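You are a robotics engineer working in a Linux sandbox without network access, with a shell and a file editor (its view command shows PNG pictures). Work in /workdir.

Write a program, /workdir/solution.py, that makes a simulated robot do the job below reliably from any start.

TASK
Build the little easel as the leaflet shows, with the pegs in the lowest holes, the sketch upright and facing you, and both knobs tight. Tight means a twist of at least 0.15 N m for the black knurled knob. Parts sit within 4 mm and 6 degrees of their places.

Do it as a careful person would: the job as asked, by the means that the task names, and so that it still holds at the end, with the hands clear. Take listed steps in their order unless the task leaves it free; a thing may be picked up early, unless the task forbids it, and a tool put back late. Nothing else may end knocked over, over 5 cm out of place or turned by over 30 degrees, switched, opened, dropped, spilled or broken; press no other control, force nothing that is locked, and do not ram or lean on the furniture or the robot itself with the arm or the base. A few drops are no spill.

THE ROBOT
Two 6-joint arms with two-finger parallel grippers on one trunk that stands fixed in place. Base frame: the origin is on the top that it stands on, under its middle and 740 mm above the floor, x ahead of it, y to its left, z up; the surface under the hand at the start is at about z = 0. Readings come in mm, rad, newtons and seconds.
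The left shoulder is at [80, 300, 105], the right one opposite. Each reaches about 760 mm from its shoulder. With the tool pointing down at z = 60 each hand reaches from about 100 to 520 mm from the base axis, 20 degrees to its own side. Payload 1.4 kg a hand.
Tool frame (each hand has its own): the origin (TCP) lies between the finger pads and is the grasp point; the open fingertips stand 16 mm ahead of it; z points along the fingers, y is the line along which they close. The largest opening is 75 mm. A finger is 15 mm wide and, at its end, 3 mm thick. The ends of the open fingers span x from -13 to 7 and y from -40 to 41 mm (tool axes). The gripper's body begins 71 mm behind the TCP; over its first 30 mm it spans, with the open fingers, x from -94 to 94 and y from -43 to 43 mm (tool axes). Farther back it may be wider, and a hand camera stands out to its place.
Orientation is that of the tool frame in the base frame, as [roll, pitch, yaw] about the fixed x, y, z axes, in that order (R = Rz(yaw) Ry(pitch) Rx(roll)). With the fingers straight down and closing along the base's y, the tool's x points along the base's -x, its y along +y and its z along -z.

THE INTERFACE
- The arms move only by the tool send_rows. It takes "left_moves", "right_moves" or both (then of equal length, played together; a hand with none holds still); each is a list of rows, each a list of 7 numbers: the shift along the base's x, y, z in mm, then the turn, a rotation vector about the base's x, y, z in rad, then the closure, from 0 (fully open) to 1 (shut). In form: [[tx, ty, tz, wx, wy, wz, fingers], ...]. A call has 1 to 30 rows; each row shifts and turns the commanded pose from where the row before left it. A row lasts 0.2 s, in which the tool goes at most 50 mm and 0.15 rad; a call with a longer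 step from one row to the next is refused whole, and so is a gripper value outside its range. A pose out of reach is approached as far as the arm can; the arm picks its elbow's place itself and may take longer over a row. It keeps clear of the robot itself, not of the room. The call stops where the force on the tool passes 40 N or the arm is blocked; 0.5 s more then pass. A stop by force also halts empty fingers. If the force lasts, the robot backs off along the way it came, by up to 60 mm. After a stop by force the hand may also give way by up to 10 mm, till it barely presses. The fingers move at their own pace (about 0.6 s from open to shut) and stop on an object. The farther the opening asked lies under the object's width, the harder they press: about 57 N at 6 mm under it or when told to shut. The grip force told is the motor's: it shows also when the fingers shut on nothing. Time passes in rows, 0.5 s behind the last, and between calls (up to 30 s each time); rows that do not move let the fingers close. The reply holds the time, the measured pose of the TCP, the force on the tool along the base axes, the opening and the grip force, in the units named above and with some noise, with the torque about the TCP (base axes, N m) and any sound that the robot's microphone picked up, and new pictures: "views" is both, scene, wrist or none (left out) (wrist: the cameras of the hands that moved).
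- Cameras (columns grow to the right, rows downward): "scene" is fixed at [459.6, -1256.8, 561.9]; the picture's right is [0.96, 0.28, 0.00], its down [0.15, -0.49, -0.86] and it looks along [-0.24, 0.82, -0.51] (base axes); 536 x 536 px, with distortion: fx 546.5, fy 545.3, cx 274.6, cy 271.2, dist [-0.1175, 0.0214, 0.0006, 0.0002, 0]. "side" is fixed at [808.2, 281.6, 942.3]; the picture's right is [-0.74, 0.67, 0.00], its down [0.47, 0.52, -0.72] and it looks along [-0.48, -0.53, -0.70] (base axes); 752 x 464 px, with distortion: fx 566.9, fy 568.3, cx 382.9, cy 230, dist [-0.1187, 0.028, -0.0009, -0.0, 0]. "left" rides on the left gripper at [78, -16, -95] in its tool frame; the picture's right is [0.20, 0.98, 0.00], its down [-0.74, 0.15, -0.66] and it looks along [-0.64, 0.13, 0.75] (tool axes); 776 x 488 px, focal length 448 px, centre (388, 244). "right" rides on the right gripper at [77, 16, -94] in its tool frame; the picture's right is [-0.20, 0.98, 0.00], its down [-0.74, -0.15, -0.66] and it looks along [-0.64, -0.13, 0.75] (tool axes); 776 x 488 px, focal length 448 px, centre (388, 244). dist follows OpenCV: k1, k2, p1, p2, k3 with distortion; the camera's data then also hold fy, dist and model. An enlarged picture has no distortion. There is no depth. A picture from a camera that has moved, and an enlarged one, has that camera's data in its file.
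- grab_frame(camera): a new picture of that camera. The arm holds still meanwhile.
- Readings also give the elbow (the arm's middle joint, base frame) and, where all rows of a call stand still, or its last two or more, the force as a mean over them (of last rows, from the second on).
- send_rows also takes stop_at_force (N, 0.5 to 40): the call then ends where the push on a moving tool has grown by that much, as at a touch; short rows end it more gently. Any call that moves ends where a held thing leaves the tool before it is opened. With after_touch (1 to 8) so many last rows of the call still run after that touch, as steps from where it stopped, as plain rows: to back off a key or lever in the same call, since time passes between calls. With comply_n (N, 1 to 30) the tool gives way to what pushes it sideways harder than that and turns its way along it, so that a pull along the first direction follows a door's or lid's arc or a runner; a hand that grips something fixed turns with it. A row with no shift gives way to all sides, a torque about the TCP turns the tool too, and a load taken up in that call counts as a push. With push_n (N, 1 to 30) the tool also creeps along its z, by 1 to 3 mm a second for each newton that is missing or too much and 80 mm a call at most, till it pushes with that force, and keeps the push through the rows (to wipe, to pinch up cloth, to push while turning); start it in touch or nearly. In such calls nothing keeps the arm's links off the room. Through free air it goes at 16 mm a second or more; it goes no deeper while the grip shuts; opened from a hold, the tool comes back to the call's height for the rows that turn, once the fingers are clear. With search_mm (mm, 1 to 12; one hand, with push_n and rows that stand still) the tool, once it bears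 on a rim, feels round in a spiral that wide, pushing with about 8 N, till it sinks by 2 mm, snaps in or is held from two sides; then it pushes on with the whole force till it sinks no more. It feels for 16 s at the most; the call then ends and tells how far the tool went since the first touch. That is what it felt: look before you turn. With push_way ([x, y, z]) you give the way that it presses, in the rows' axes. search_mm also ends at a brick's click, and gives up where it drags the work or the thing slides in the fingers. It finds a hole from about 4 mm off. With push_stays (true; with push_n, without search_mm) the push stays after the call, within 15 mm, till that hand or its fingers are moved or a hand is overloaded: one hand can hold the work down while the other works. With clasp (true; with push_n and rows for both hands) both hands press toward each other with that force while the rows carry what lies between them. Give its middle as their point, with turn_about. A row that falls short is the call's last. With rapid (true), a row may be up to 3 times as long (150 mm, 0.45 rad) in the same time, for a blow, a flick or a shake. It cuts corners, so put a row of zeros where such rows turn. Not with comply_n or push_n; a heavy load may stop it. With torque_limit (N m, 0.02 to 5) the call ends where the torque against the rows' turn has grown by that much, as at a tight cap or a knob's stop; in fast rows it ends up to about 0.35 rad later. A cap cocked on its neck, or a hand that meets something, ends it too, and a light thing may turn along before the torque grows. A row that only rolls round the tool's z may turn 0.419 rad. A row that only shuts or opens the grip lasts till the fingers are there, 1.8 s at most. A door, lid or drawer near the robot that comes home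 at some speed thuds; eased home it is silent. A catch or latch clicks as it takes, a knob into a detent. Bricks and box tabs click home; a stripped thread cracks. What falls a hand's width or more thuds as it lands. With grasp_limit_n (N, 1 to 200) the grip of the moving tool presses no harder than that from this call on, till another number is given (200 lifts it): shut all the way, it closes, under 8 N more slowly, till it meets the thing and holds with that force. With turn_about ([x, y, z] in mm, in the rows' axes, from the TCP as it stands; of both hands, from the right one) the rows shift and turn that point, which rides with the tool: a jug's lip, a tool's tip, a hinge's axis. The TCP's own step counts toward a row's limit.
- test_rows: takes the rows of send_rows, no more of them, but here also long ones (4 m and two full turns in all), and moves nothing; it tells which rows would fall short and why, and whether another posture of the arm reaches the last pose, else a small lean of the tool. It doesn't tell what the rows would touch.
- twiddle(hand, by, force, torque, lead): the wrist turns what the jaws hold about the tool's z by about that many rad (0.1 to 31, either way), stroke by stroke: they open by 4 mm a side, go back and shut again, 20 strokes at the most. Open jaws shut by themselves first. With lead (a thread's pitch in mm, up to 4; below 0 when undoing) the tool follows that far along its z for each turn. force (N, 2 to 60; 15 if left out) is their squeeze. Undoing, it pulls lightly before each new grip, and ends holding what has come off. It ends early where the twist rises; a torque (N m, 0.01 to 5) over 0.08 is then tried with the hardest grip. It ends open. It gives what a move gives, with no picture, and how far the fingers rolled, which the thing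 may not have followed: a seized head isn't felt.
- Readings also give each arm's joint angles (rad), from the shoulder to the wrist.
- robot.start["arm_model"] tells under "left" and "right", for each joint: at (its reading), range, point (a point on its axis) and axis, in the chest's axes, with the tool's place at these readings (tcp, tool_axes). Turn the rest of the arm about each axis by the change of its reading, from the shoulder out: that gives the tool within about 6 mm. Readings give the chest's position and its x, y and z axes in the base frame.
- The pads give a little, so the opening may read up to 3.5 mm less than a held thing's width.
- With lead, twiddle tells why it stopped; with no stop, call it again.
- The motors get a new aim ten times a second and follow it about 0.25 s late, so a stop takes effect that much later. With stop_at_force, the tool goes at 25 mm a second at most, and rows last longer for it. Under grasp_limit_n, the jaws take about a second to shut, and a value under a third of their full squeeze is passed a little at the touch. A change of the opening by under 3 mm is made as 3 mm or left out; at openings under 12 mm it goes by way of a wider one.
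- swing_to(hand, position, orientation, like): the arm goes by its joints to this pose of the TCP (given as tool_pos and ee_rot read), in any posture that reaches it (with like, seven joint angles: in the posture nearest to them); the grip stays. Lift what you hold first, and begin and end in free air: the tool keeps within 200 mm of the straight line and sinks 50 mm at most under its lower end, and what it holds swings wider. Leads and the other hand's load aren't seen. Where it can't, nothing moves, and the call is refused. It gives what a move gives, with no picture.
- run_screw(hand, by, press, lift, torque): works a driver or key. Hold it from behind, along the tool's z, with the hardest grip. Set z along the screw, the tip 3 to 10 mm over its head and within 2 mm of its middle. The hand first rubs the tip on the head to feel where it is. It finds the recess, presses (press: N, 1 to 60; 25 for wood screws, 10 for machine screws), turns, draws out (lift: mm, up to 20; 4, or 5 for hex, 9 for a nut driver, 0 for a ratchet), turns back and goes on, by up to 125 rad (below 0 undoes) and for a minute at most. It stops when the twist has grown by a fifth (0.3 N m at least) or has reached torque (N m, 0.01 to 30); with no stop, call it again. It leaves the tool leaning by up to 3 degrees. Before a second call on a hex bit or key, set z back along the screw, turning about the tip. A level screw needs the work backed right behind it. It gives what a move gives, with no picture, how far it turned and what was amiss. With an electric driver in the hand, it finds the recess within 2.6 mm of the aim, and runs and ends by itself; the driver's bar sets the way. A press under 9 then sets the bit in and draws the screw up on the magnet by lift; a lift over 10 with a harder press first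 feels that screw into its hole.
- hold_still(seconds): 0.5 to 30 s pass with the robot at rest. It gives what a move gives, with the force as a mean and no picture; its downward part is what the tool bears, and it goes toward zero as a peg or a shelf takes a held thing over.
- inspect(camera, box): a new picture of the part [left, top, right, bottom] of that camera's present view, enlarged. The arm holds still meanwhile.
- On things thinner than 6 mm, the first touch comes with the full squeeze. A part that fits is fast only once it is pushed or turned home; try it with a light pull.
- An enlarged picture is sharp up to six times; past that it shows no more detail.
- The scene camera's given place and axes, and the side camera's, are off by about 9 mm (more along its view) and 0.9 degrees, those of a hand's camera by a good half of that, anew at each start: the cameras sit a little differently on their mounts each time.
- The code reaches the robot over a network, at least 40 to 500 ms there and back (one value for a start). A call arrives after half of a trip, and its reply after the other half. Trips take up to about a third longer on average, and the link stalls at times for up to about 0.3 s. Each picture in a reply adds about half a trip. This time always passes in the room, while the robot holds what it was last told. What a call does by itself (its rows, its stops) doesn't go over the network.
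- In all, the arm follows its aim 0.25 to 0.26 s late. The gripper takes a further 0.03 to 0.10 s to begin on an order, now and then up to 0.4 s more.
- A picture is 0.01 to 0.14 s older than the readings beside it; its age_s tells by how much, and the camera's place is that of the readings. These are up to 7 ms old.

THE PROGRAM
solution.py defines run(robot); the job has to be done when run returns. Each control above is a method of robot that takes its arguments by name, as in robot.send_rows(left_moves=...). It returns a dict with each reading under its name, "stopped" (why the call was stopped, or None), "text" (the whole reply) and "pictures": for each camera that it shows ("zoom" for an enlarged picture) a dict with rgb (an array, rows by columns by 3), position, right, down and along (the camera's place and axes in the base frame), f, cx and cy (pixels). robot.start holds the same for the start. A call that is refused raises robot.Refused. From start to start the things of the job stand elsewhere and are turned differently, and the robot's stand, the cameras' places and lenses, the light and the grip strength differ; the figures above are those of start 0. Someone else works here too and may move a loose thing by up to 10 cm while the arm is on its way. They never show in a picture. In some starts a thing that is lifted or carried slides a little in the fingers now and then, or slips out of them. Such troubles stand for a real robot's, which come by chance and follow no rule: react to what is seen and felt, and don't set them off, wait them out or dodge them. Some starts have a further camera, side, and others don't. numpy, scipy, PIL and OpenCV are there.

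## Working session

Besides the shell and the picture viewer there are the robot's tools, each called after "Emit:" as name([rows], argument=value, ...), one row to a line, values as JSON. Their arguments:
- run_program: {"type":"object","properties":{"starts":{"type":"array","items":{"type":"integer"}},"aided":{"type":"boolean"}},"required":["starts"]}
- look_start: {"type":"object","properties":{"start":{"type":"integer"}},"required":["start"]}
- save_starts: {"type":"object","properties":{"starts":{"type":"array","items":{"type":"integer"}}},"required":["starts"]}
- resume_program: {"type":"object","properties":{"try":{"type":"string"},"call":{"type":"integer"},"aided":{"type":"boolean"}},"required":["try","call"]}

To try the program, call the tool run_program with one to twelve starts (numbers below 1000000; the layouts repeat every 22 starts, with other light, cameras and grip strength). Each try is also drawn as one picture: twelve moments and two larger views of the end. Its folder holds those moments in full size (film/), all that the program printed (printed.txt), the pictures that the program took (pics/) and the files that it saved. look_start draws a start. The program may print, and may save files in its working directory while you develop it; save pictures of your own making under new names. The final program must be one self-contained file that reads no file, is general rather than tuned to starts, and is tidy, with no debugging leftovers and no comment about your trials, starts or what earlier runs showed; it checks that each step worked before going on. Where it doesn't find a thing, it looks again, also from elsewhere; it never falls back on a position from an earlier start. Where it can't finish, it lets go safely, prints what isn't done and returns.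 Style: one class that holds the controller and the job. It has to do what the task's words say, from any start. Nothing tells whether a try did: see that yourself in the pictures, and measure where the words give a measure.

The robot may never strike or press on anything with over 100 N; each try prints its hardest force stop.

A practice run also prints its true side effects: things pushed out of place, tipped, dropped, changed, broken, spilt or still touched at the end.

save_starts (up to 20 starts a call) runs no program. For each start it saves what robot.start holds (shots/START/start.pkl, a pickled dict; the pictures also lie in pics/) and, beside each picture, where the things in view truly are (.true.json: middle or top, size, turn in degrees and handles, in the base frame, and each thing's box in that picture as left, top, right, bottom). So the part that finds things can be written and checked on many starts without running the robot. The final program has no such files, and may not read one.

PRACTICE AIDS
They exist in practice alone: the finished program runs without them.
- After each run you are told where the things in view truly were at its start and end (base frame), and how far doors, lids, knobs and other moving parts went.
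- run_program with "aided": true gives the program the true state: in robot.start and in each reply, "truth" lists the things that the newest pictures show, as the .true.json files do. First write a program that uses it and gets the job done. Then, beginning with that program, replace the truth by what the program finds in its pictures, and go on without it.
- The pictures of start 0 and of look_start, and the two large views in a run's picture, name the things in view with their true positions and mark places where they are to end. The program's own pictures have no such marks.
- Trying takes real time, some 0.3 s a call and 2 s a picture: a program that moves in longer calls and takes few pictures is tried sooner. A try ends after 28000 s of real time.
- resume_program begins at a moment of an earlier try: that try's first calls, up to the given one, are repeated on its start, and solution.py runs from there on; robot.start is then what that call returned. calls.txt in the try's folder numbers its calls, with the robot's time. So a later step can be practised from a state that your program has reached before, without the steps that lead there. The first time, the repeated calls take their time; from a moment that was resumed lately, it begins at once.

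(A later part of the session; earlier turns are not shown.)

View /workdir/m.png

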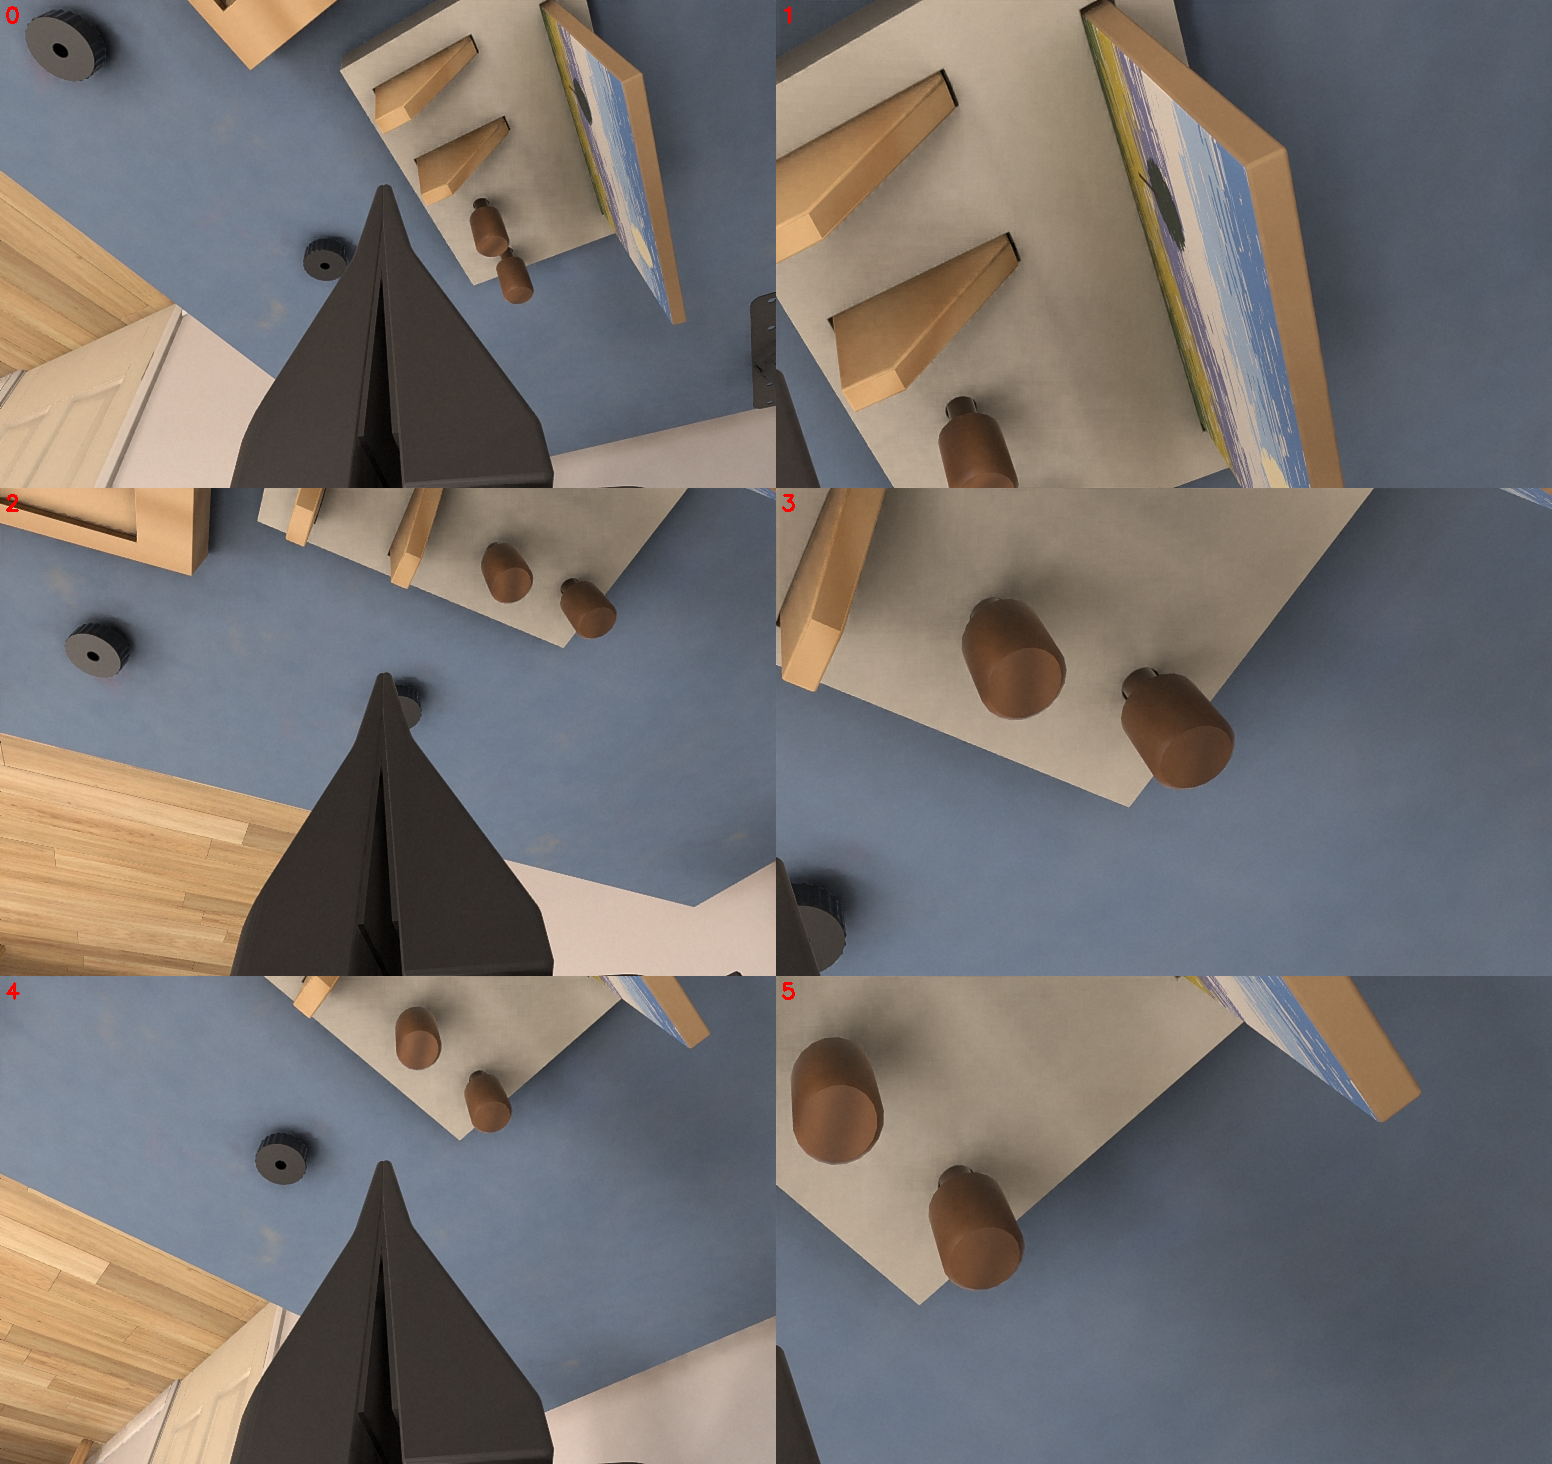

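```bash
cd /workdir; ls; wc -l *.py
```

```text
__pycache__
ba.py
dev.py
dump.py
geo.py
k0.pkl
k3.pkl
kin.py
kk0.pkl
kk3.pkl
lay.py
m.png
m2.png
mont.py
parts.py
pics
runs
shots
show.py
solution.py
start0
t1.py
t2.py
t3.py
t4.py
t5.py
t6.py
t7.py
t8.py
   26 ba.py
   50 dev.py
    6 dump.py
  337 geo.py
   51 kin.py
   13 lay.py
   13 mont.py
   27 parts.py
   24 show.py
   18 solution.py
   18 t1.py
   26 t2.py
   16 t3.py
   23 t4.py
   25 t5.py
   13 t6.py
   27 t7.py
    9 t8.py
  722 total
```

```bash
cd /workdir; cat geo.py
```

```text
import cv2
import numpy as np
from scipy.spatial import ConvexHull
from scipy.spatial.transform import Rotation

X, Y, Z = np.eye(3)


# ---------------------------------------------------------------- rigid motions (4 x 4, mm)

def unit(v):
    return np.asarray(v, float) / np.linalg.norm(v)


def cross(a, b):
    return a[..., [1, 2, 0]] * b[..., [2, 0, 1]] - a[..., [2, 0, 1]] * b[..., [1, 2, 0]]


def rot(vector):
    return cv2.Rodrigues(np.array(vector, float))[0]


def rotvec(R):
    return Rotation.from_matrix(R[:3, :3]).as_rotvec()


def frame(p=(0, 0, 0), R=None):
    T = np.eye(4)
    T[:3, 3] = p
    if R is not None:
        T[:3, :3] = R
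    return T


def shift(x=0.0, y=0.0, z=0.0):
    return frame((x, y, z))


def turn(axis, degrees):
    return frame(R=rot(np.asarray(axis, float) * np.radians(degrees)))


def flat(x, y, yaw, z=0.0):
    return shift(x, y, z) @ turn(Z, yaw)


def inv(T):
    return frame(-T[:3, :3].T @ T[:3, 3], T[:3, :3].T)


def apply(T, points):
    return np.asarray(points, float) @ T[:3, :3].T + T[:3, 3]


def twist(d):
    return frame(d[:3], rot(d[3:]))


def untwist(T):
    return np.r_[T[:3, 3], rotvec(T)]


def heading(T):
    return np.degrees(np.arctan2(T[1, 0], T[0, 0]))


def wrap(degrees, period=360.0):
    return (degrees + period / 2) % period - period / 2


def gap(A, B):
    """Distance in mm and angle in degrees between two poses."""
    return np.linalg.norm(A[:3, 3] - B[:3, 3]), np.degrees(np.linalg.norm(rotvec(inv(A) @ B)))


def spread(mm, degrees):
    """Standard deviations of a pose along and about its own axes."""
    return np.r_[np.broadcast_to(mm, 3), np.radians(np.broadcast_to(degrees, 3))]


# ---------------------------------------------------------------- shapes
# A shape is a dict of "edges" (rows: end, end, the two faces' normals, the darker side or zeros),
# "rods" (base, axis, radius, length) and "solids" (convex, rows: normal and distance).

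def shape(*pieces):
    return {key: [item for piece in pieces for item in piece.get(key, [])] for key in ("edges", "rods", "solids")}


def prism(outline, axis, low, high):
    """A convex outline, given in the two other axes, drawn out along an axis."""
    way = np.eye(3)[axis]
    ring = np.insert(np.array(outline, float), axis, 0.0, axis=1)
    after = np.roll(ring, -1, axis=0)
    normals = np.array([unit(cross(b - a, way)) for a, b in zip(ring, after)])
    normals *= np.sign(normals[0] @ (ring[0] - ring.mean(0)))
    edges = []
    for a, b, n, before in zip(ring, after, normals, np.roll(normals, 1, axis=0)):
        edges += [(a + low * way, b + low * way, n, -way, 0 * n), (a + high * way, b + high * way, n, way, 0 * n),
                  (a + low * way, a + high * way, n, before, 0 * n)]
    planes = [[*n, n @ a] for a, n in zip(ring, normals)] + [[*way, high], [*-way, -low]]
    return {"edges": edges, "solids": [np.array(planes)]}


def rectangle(u0, u1, v0, v1):
    return [(u0, v0), (u1, v0), (u1, v1), (u0, v1)]


def circle(u, v, radius, corners=12):
    angles = np.arange(corners) * 2 * np.pi / corners
    radius *= 1 + (np.pi / corners) ** 2 / 3
    return list(zip(u + radius * np.cos(angles), v + radius * np.sin(angles)))


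def box(x0, x1, y0, y1, z0, z1):
    return prism(rectangle(x0, x1, y0, y1), 2, z0, z1)


def opening(outline, axis, level, facing, dark=1.0, skip=()):
    """The rim of a hole in the face that lies at this level and looks along or against the axis."""
    normal = np.eye(3)[axis] * facing
    ring = np.insert(np.array(outline, float), axis, level, axis=1)
    edges = []
    for i, (a, b) in enumerate(zip(ring, np.roll(ring, -1, axis=0))):
        inward = unit(cross(b - a, normal))
        if i not in skip:
            edges.append((a, b, normal, normal, dark * inward * np.sign(inward @ (ring.mean(0) - a))))
    return {"edges": edges}


def rod(u, v, radius, low, high, ends=(True, True)):
    """A cylinder along z."""
    body = prism(circle(u, v, radius, 16), 2, low, high)
    rims = [e for i, e in enumerate(body["edges"]) if i % 3 < 2 and ends[i % 3]]
    return {"edges": rims, "solids": body["solids"], "rods": [(np.array([u, v, low]), Z, radius, high - low)]}


# ---------------------------------------------------------------- pictures

def camera_pose(picture):
    axes = np.array([picture["right"], picture["down"], picture["along"]], float).T
    return frame(picture["position"], Rotation.from_matrix(axes).as_matrix())


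def make_view(picture):
    """An undistorted picture with its lens and the channels in which edges are sought."""
    rgb = np.ascontiguousarray(picture["rgb"])
    f, centre = picture["f"], np.array([picture["cx"], picture["cy"]], float) - 0.5
    if picture.get("dist") is not None and np.any(picture["dist"]):
        given = np.array([[f, 0, centre[0]], [0, picture.get("fy", f), centre[1]], [0, 0, 1]])
        wanted = np.array([[f, 0, centre[0]], [0, f, centre[1]], [0, 0, 1]])
        rgb = cv2.undistort(rgb, given, np.array(picture["dist"], float), None, wanted)
    soft = cv2.GaussianBlur(rgb.astype(np.float32), (0, 0), 0.7)
    red, green, blue = np.moveaxis(np.sqrt(soft / np.percentile(soft[::4, ::4, 1], 90) + 0.05), 2, 0)
    channels = np.dstack([(red + green + blue) / 3, 1.2 * (red - blue)]).astype(np.float32)
    grain = np.median(np.linalg.norm(channels[::3, 2:] - channels[::3, :-2], axis=2)) / 2
    return {"rgb": rgb, "channels": channels, "grain": 0.005 + 1.5 * grain, "f": f, "centre": centre,
            "pose": camera_pose(picture), "hidden": None}


def pixels(view, points):
    """Where points, given in the camera's frame, show in its picture."""
    return points[..., :2] / np.maximum(points[..., 2:], 1.0) * view["f"] + view["centre"]


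def in_picture(view, uv, margin=0):
    height, width = view["rgb"].shape[:2]
    return (uv >= margin).all(-1) & (uv[..., 0] < width - 1 - margin) & (uv[..., 1] < height - 1 - margin)


def behind(points, eye, solids, inset):
    """Which points lie behind one of the convex solids, seen from the eye."""
    covered = np.zeros(len(points), bool)
    for planes in solids:
        room = planes[:, 3] - inset - planes[:, :3] @ eye
        rate = (points - eye) @ planes[:, :3].T
        at = room / np.where(np.abs(rate) < 1e-9, 1e-9, rate)
        covered |= np.where(rate < 0, at, 0).max(1) < np.where(rate >= 0, at, 1).min(1).clip(None, 1)
    return covered


def visible_pieces(view, model, T, others=(), size=12.0):
    """Short pieces of the model's edges that the picture should show: middle, half span, darker side."""
    eye = inv(T)[:3, 3]
    edges = np.array(model["edges"]).reshape(-1, 5, 3)
    sight = eye - (edges[:, 0] + edges[:, 1]) / 2
    sight /= np.linalg.norm(sight, axis=1)[:, None]
    edges = list(edges[np.maximum((sight * edges[:, 2]).sum(1), (sight * edges[:, 3]).sum(1)) > 0.08])
    for base, axis, radius, length in model["rods"]:
        out = eye - base - axis * ((eye - base) @ axis)
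        ratio = min(radius / np.linalg.norm(out), 1.0)
        for side in (-1, 1):
            a = base + radius * (ratio * unit(out) + side * np.sqrt(1 - ratio ** 2) * cross(axis, unit(out)))
            edges.append(np.array([a, a + axis * length, 0 * a, 0 * a, 0 * a]))
    if not edges:
        return np.zeros((3, 0, 3))
    edges = np.array(edges)
    ends = pixels(view, apply(T, edges[:, :2]))
    lengths = np.linalg.norm(ends[:, 0] - ends[:, 1], axis=1)
    counts = np.where(lengths < 1.5, 0, np.clip(np.round(lengths / size), 1, 60)).astype(int)
    index = np.repeat(np.arange(len(edges)), counts)
    share = (np.arange(len(index)) - np.repeat(np.cumsum(counts) - counts, counts) + 0.5) / counts[index]
    span = (edges[:, 1] - edges[:, 0])[index]
    middle = edges[index, 0] + span * share[:, None]
    seen = apply(T, middle)
    uv = pixels(view, seen)
    keep = (seen[:, 2] > 15) & in_picture(view, uv, 3) & ~behind(middle, eye, model["solids"], 0.5)
    for other, pose in others:
        keep &= ~behind(apply(inv(pose), seen), inv(pose)[:3, 3], other["solids"], -0.7)
    if view["hidden"] is not None:
        keep &= ~view["hidden"](seen, uv)
    return middle[keep], (span / counts[index, None] / 2)[keep], edges[index, 4][keep]


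def edge_profiles(view, T, pieces, reach):
    """How much of an edge there is across each piece, and how the piece moves across itself with the pose."""
    middle, half, dark = pieces
    seen = apply(T, middle)
    uv = pixels(view, seen)
    along = (pixels(view, apply(T, middle + half)) - pixels(view, apply(T, middle - half))) / 2
    normal = along[:, ::-1] * [1, -1] / np.linalg.norm(along, axis=1)[:, None]
    steps = np.arange(-reach - 1, reach + 2)
    grid = (uv[:, None, None] + along[:, None, None] * np.linspace(-0.7, 0.7, 5)[None, :, None, None]
            + normal[:, None, None] * steps[None, None, :, None]).astype(np.float32)
    samples = cv2.remap(view["channels"], grid.reshape(-1, len(steps), 2), None, cv2.INTER_LINEAR,
                        borderMode=cv2.BORDER_REPLICATE).reshape(len(uv), 5, len(steps), 2).mean(1)
    slope = (samples[:, 2:] - samples[:, :-2]) / 2
    strength = np.linalg.norm(slope, axis=2)
    darker = np.sign(((pixels(view, apply(T, middle + dark * 0.1)) - uv) * normal).sum(1).round(6))
    strength[slope[:, :, 0] * darker[:, None] > 0] *= 0.25
    pull = view["f"] / seen[:, 2:] * np.c_[normal, -(normal * seen[:, :2]).sum(1) / seen[:, 2]] @ T[:3, :3]
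    return strength, np.c_[pull, cross(middle, pull)]


def edge_peaks(view, strength, most=8):
    """Offsets in pixels and weights (0 to 1) of the clearest edges in each profile."""
    left, mid, right = strength[:, :-2], strength[:, 1:-1], strength[:, 2:]
    height = np.where((mid > left) & (mid >= right), mid, 0.0)
    order = np.argsort(-height, axis=1)[:, :most]
    left, mid, right, height = (np.take_along_axis(a, order, 1) for a in (left, mid, right, height))
    fine = np.clip(0.5 * (left - right) / np.minimum(left - 2 * mid + right, -1e-9), -0.5, 0.5)
    weight = height ** 4 / (height ** 4 + view["grain"] ** 4) * (0.5 + 0.5 * height / (height + 0.04))
    return order + 1 + fine - (strength.shape[1] - 1) / 2, weight


def align(offsets, weights, J, root, start, tolerance, rounds):
    """Pulls many guesses of a pose's change (in units of root) onto the nearest edges; gives them with scores."""
    A = J @ root
    outer = (A[:, :, None] * A[:, None, :]).reshape(len(A), -1)
    guesses = start
    for width in np.geomspace(tolerance[0], tolerance[1], rounds):
        miss = offsets[None] - (guesses @ A.T)[:, :, None]
        like = weights[None] * np.exp(-0.5 * (miss / width) ** 2)
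        total = like.sum(2) + 0.1
        trust = like.sum(2) / total * (like * weights[None]).sum(2) / total / (3 * width ** 2)
        aim = (like * offsets[None]).sum(2) / (like.sum(2) + 1e-12)
        H = (trust @ outer).reshape(-1, A.shape[1], A.shape[1]) + np.eye(A.shape[1])
        guesses = np.linalg.solve(H, ((trust * aim) @ A)[:, :, None])[:, :, 0]
    like = (weights[None] * np.exp(-0.5 * ((offsets[None] - (guesses @ A.T)[:, :, None]) / 1.2) ** 2)).max(2)
    return guesses, like, trust


def search(view, model, T, others, root, change, random):
    """The likeliest change of the pose T within the doubt (root of its covariance), sought around the given one."""
    pose = T @ twist(change)
    pieces = visible_pieces(view, model, pose, others, 18.0)
    if len(pieces[0]) < 5:
        return change
    sway = np.linalg.norm(edge_profiles(view, pose, pieces, 1)[1] @ root, axis=1)
    reach = int(np.clip(3.3 * np.percentile(sway, 90), 6, 90))
    strength, J = edge_profiles(view, pose, pieces, reach)
    offsets, weights = edge_peaks(view, strength)
    width, A = max(reach / 14, 1.5), J @ root
    cells = np.arange(-reach, reach + 1)
    table = (weights[:, :, None] * np.exp(-0.5 * ((offsets[:, :, None] - cells) / width) ** 2)).max(1)
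    here = np.linalg.solve(root, change)
    guesses = np.r_[[here], random.normal(size=(3000, 6)) * random.uniform(0.3, 1.5, (3000, 1))]
    if change.any():
        loose = np.linalg.cholesky(np.linalg.inv(A.T @ A / (3 * len(A) * width ** 2) + np.eye(6)))
        guesses[1:] = here + 1.5 * guesses[1:] @ loose.T
    for jitter in (0.35, 0.15, 0.0):
        at = np.clip(np.round((guesses - here) @ A.T).astype(int) + reach, 0, 2 * reach)
        guesses = guesses[np.argsort(0.4 * (guesses ** 2).sum(1) - table[np.arange(len(A)), at].sum(1))[:50]]
        if jitter:
            guesses = np.r_[guesses, np.repeat(guesses, 25, axis=0) + jitter * random.normal(size=(1250, 6))]
    guesses, like, _ = align(offsets + (J @ change)[:, None], weights, J, root, np.r_[guesses, [here]], (width, 1.0), 7)
    best = root @ guesses[np.argmax(like.sum(1) - 0.4 * (guesses ** 2).sum(1))]
    return untwist(inv(T) @ pose @ twist(best - change))


def fit(view, model, T, doubt, others=()):
    """The model's pose in the camera's frame, from a guess and its doubt (deviations or a covariance).

    Gives the pose, what the picture alone tells about it (the inverse of a covariance), the share
    of the expected edges that were found, and how many pieces were expected."""
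    cover = np.diag(doubt ** 2) if np.ndim(doubt) == 1 else doubt
    root = np.linalg.cholesky(cover + 1e-12 * np.eye(6))
    random = np.random.default_rng(0)
    change = np.zeros(6)
    for _ in range(2):
        change = search(view, model, T, others, root, change, random)
    for widths in ((2.5, 1.0), (1.2, 0.7)):
        pose = T @ twist(change)
        pieces = visible_pieces(view, model, pose, others)
        if len(pieces[0]) < 5:
            return {"pose": T, "info": np.zeros((6, 6)), "share": 0.0, "pieces": 0}
        strength, J = edge_profiles(view, pose, pieces, 7)
        offsets, weights = edge_peaks(view, strength, 3)
        start = np.linalg.solve(root, change)[None]
        guesses, like, trust = align(offsets + (J @ change)[:, None], weights, J, root, start, widths, 5)
        change = untwist(inv(T) @ pose @ twist(root @ guesses[0] - change))
    return {"pose": T @ twist(change), "info": (J.T * trust[0]) @ J, "share": float((like[0] > 0.25).mean()),
            "pieces": len(J)}


def finger_outline(width):
    """The outline of the two fingers as their own hand's camera sees it, in the tool's frame."""
    edges = []
    for side in (1, -1):
        tip, heel, slope, outer, kink, root = np.array([[4.5, 0, 16], [-6.8, 0, 16], [-52.7, 2.6, -35], [4.5, 3.3, 16],
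                                                        [4.7, 8, -11.3], [5, 21.9, -45]]) * [1, side, 1] + side * Y * width / 2
        edges += [(heel, slope, X, X, side * Y), (outer, kink, X, X, -side * Y), (kink, root, X, X, -side * Y),
                  (tip, outer, X, X, -Z)]
    return {"edges": edges, "rods": [], "solids": []}


def hull(points):
    return np.unique((ConvexHull(points).equations * [1, 1, 1, -1]).round(5), axis=0)


def hand_solids(width):
    """The fingers and the palm as convex solids in the tool's frame."""
    tip = np.array([[4.5, 0, 16], [-7, 0, 16], [4.5, 3.3, 16], [-7, 3.3, 16], [5, 8, -11], [-31, 8, -11], [5, 0, -11],
                    [-31, 0, -11]])
    root = np.array([[5, 0, -11], [-31, 0, -11], [5, 8, -11], [-31, 8, -11], [6, 0, -66], [6, 26, -66], [6, 26, -52],
                     [-80, 0, -66], [-80, 26, -66], [-60, 24, -45]])
    parts = [(part + Y * width / 2) * [1, side, 1] for part in (tip, root) for side in (1, -1)]
    return {"solids": [hull(part) for part in parts] + box(-94, 10, -65, 65, -100, -64)["solids"]}
```

```bash
cd /workdir; cat parts.py; cat kin.py; cat dev.py; cat show.py
```

```text
from geo import *
def plinth(p):
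    xb,xf,hw,H,s,sl,sw,r0,r1,rl,yy=p
    pcs=[box(xb,xf,-hw,hw,0,H),opening(rectangle(r0,r1,-rl,rl),2,H,1,0)]
    for y in(-yy,yy):
        pcs.append(opening([(s,y-s),(s,y+s),(-s,y+s),(-s,y+sw),(sl,y+sw),(sl,y-sw),(-s,y-sw),(-s,y-s)],2,H,1,0)) if 0 else None
        pcs.append(opening(rectangle(-s,s,y-s,y+s),2,H,1,1,skip=(3,)))
        pcs.append(opening(rectangle(sl,-s,y-sw,y+sw),2,H,1,1,skip=(1,)))
    return shape(*pcs)
P_PLINTH=[-70,83,100,28,9.35,-60.5,4.3,38,74,76,60]
def ledge(p):
    xb,xf,hl,H,s,g0,g1,gl,yy=p
    return shape(box(xb,xf,-hl,hl,0,H),opening(rectangle(g0,g1,-gl,gl),2,H,1),*[opening(rectangle(-s,s,y-s,y+s),2,z,f) for y in(-yy,yy) for z,f in((H,1),(0,-1))])
P_LEDGE=[-16,35,95,24,9.6,15.5,22.5,66,60]
def clamp(p):
    xb,xf,hl,H,s,yy=p
    return shape(box(xb,xf,-hl,hl,0,H),*[opening(rectangle(-s,s,y-s,y+s),2,z,f) for y in(-yy,yy) for z,f in((H,1),(0,-1))])
P_CLAMP=[-16,32,85,20,10,60]
def rail(p):
    w,hl,H,r,yy=p
    return shape(box(-w,w,-hl,hl,0,H),*[opening(circle(0,y,r,8),2,z,f) for y in(-yy,yy) for z,f in((H,1),(0,-1))])
P_RAIL=[13,85,14,4.2,60]
def upright(p):
    w,L,r,h1,h2,h3,S=p
    return shape(box(-w,w,-w,w,0,L),rod(0,0,3,L,S,(False,True)),*[opening(circle(0,z,r,8),0,f*w,f) for z in(h1,h2,h3) for f in(1,-1)])
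P_UP=[9,210,4.15,65.5,110.5,155.5,234]
def lying(x,y,yaw): return flat(x,y,yaw-90,9)@turn(Y,-90)@shift(z=-117)
import pickle,numpy as np
from scipy.spatial.transform import Rotation as Rot
st=pickle.load(open('/workdir/shots/0/start.pkl','rb'))
IDX=[0,1,3,4,5,6]
def rv(v):
    a=np.linalg.norm(v)
    if a<1e-12: return np.eye(3)
    k=v/a;K=np.array([[0,-k[2],k[1]],[k[2],0,-k[0]],[-k[1],k[0],0]])
    return np.eye(3)+np.sin(a)*K+(1-np.cos(a))*K@K
class Arm:
    def __init__(s,side,st=st):
        m=st['arm_model'][side]
        c=np.array([0,0,105.])
        s.at=np.array(m['at'])[IDX]; s.rng=np.array(m['range'])[IDX]
        s.P=np.array(m['point'])[IDX]+c; s.A=np.array(m['axis'])[IDX]; s.A/=np.linalg.norm(s.A,axis=1)[:,None]
        s.p0=np.array(m['tcp'])+c; s.R0=Rot.from_matrix(np.array(m['tool_axes']).T).as_matrix()
    def fk(s,q,full=False):
        R=np.eye(3);t=np.zeros(3);ax=[];pt=[]
        for i in range(6):
            ax.append(R@s.A[i]);pt.append(R@s.P[i]+t)
            Ri=rv(s.A[i]*(q[i]-s.at[i]))
            t=R@(s.P[i]-Ri@s.P[i])+t;R=R@Ri
        p=R@s.p0+t
        if full: return p,R@s.R0,np.array(ax),np.array(pt)
        return p,R@s.R0
    def ik(s,p,R,q0=None,lim=False):
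        if q0 is None:
            q=s.at.copy(); b=s.P[0]; az=np.arctan2(p[1]-b[1],p[0]-b[0]); q[0]=az*s.A[0][2]
        else: q=q0.copy()
        for it in range(60):
            pp,RR,ax,pt=s.fk(q,True)
            e=np.r_[p-pp,200*Rot.from_matrix(R@RR.T).as_rotvec()]
            if np.linalg.norm(e)<0.05: break
            J=np.vstack([np.cross(ax,pp-pt).T,200*ax.T])
            d=np.linalg.solve(J.T@J+25*np.eye(6),J.T@e)
            d*=min(1,0.4/np.abs(d).max()); q+=d
        m=np.minimum(q-s.rng[:,0],s.rng[:,1]-q)
        return q,(m.min() if np.linalg.norm(e)<1 else -9),m.argmin()
DOWN=np.diag([-1.,1,-1])
def ori(yaw,pitch=0,roll=0):
    # yaw about z; pitch>0 leans fingers toward the hand's forward (+x at yaw 0)
    return rv(np.array([0,0,np.radians(yaw)]))@rv(np.array([0,-np.radians(pitch),0]))@rv(np.array([np.radians(roll),0,0]))@DOWN
if __name__=='__main__':
    a=Arm('right')
    print('max z by radius and pitch (yaw 0)')
    for pit in [-45,-30,-15,0,10,20,30,45,60,90]:
        row=[]
        for r in range(100,651,50):
            zs=[z for z in range(0,460,20) if a.ik(np.array([60+r,-300,z]),ori(0,pit))[1]>0.02]
            row.append('%3d-%3d'%(min(zs),max(zs)) if zs else '   -   ')
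        print('%4d'%pit,' '.join(row))
import cv2, numpy as np, pickle, time
from scipy.spatial.transform import Rotation as Rot
from kin import rv, ori, DOWN
np.set_printoptions(precision=2,suppress=True,linewidth=200)
def log(R): return Rot.from_matrix(R).as_rotvec()
class Dev:
    def __init__(s,robot):
        s.r=robot; s.last=robot.start; s.g={'left':0.,'right':0.}; s.rec=[]
        s.cmd={h:s.pose(h) for h in s.g}
    def pose(s,h):
        return np.array(s.last[h+'_tool_pos'],float),Rot.from_euler('xyz',s.last[h+'_ee_rot']).as_matrix()
    def keep(s,r,tag=''):
        s.last={**s.last,**r}; s.rec.append((tag,{**s.last,"pictures":r.get("pictures",{})})); return r
    def rows(s,h,rows,**kw):
        r=s.keep(s.r.send_rows(**{h+'_moves':[list(map(float,x)) for x in rows]},**kw),'rows')
        p,R=s.cmd[h]
        for x in rows: p=p+np.array(x[:3]); R=rv(np.array(x[3:6]))@R
        s.cmd[h]=(p,R); s.g[h]=rows[-1][6]
        if r['stopped']: print('STOP',r['stopped'])
        return r
    def step(s,h,d,w=(0,0,0),v=30,n=1,**kw):
        d=np.array(d,float);w=np.array(w,float)
        n=max(n,int(np.ceil(max(np.linalg.norm(d)/v,np.linalg.norm(w)/0.12))))
        rows=[list(d/n)+list(w/n)+[s.g[h]]]*n
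        for i in range(0,n,30): r=s.rows(h,rows[i:i+30],**kw)
        return r
    def goto(s,h,p,R,it=1,v=30,verbose=False):
        p=np.array(p,float)
        for k in range(it):
            p0,R0=s.pose(h)
            s.step(h,p-p0,log(R@R0.T),v)
            p0,R0=s.pose(h)
            if verbose: print('  err',p0-p,np.degrees(log(R0@R.T)),'cmd-meas',s.cmd[h][0]-p0,np.degrees(log(s.cmd[h][1]@R0.T)),s.last[h+'_force'],s.last['time_s'])
    def grip(s,h,g,**kw): return s.rows(h,[[0]*6+[g]],**kw)
    def pic(s,cam,tag=''):
        r=s.keep(s.r.grab_frame(camera=cam),tag or 'pic'); return r['pictures'][cam]
    def zoom(s,cam,box,tag=''):
        r=s.keep(s.r.inspect(camera=cam,box=[int(b) for b in box]),tag or 'zoom'); return r['pictures']['zoom']
    def save(s): pickle.dump((s.r.start,s.rec),open('rec.pkl','wb'))
def project(pic,P):
    P=np.atleast_2d(P)-pic['position']
    z=P@pic['along']; x=P@pic['right']/z; y=P@pic['down']/z
    if 'dist' in pic:
        k1,k2,p1,p2,k3=pic['dist']; r=x*x+y*y; g=1+k1*r+k2*r*r+k3*r**3
        x,y=x*g+2*p1*x*y+p2*(r+2*x*x),y*g+p1*(r+2*y*y)+2*p2*x*y
    return np.c_[pic['f']*x+pic['cx'],pic.get('fy',pic['f'])*y+pic['cy']]
import signal,os
def watchdog(sec):
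    def h(*a): print('WATCHDOG'); raise SystemExit('watchdog')
    signal.signal(signal.SIGALRM,h); signal.alarm(sec)
import pickle,sys,cv2,numpy as np
def load(run): return pickle.load(open(f'/workdir/runs/{run}/rec.pkl','rb'))
def grid(ims,cols,out='/workdir/m.png',scale=1,labels=None):
    h=max(i.shape[0] for i in ims); w=max(i.shape[1] for i in ims)
    M=np.zeros(((len(ims)+cols-1)//cols*h,cols*w,3),np.uint8)
    for k,i in enumerate(ims):
        M[k//cols*h:k//cols*h+i.shape[0],k%cols*w:k%cols*w+i.shape[1]]=i
        cv2.putText(M,str(labels[k] if labels else k),(k%cols*w+5,k//cols*h+22),0,0.7,(255,0,0),2)
    if scale!=1: M=cv2.resize(M,None,fx=scale,fy=scale,interpolation=cv2.INTER_AREA if scale<1 else cv2.INTER_CUBIC)
    cv2.imwrite(out,M[:,:,::-1])
from geo import *
def draw(view,items,im=None,col=(255,0,0),k=1):
    if im is None: im=cv2.resize(view['rgb'],None,fx=k,fy=k,interpolation=cv2.INTER_CUBIC)
    for it in items:
        model,T=it[:2]; others=it[2] if len(it)>2 else ()
        m,h,_=visible_pieces(view,model,T,others)
        for a,b in zip(pixels(view,apply(T,m-h*.5)),pixels(view,apply(T,m+h*.5))):
            cv2.line(im,tuple((((a+.5)*k-.5)*16).round().astype(int)),tuple((((b+.5)*k-.5)*16).round().astype(int)),col,1,cv2.LINE_AA,4)
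    return im
def rectify(view,T,x0,x1,y0,y1,z,k=5):
    xs=np.arange(x0,x1,1/k);ys=np.arange(y0,y1,1/k)
    G=np.stack(np.broadcast_arrays(xs[:,None],ys[None,:],z),-1)
    uv=pixels(view,apply(T,G)).astype(np.float32)
    return cv2.remap(view['rgb'],uv,None,cv2.INTER_CUBIC)
```

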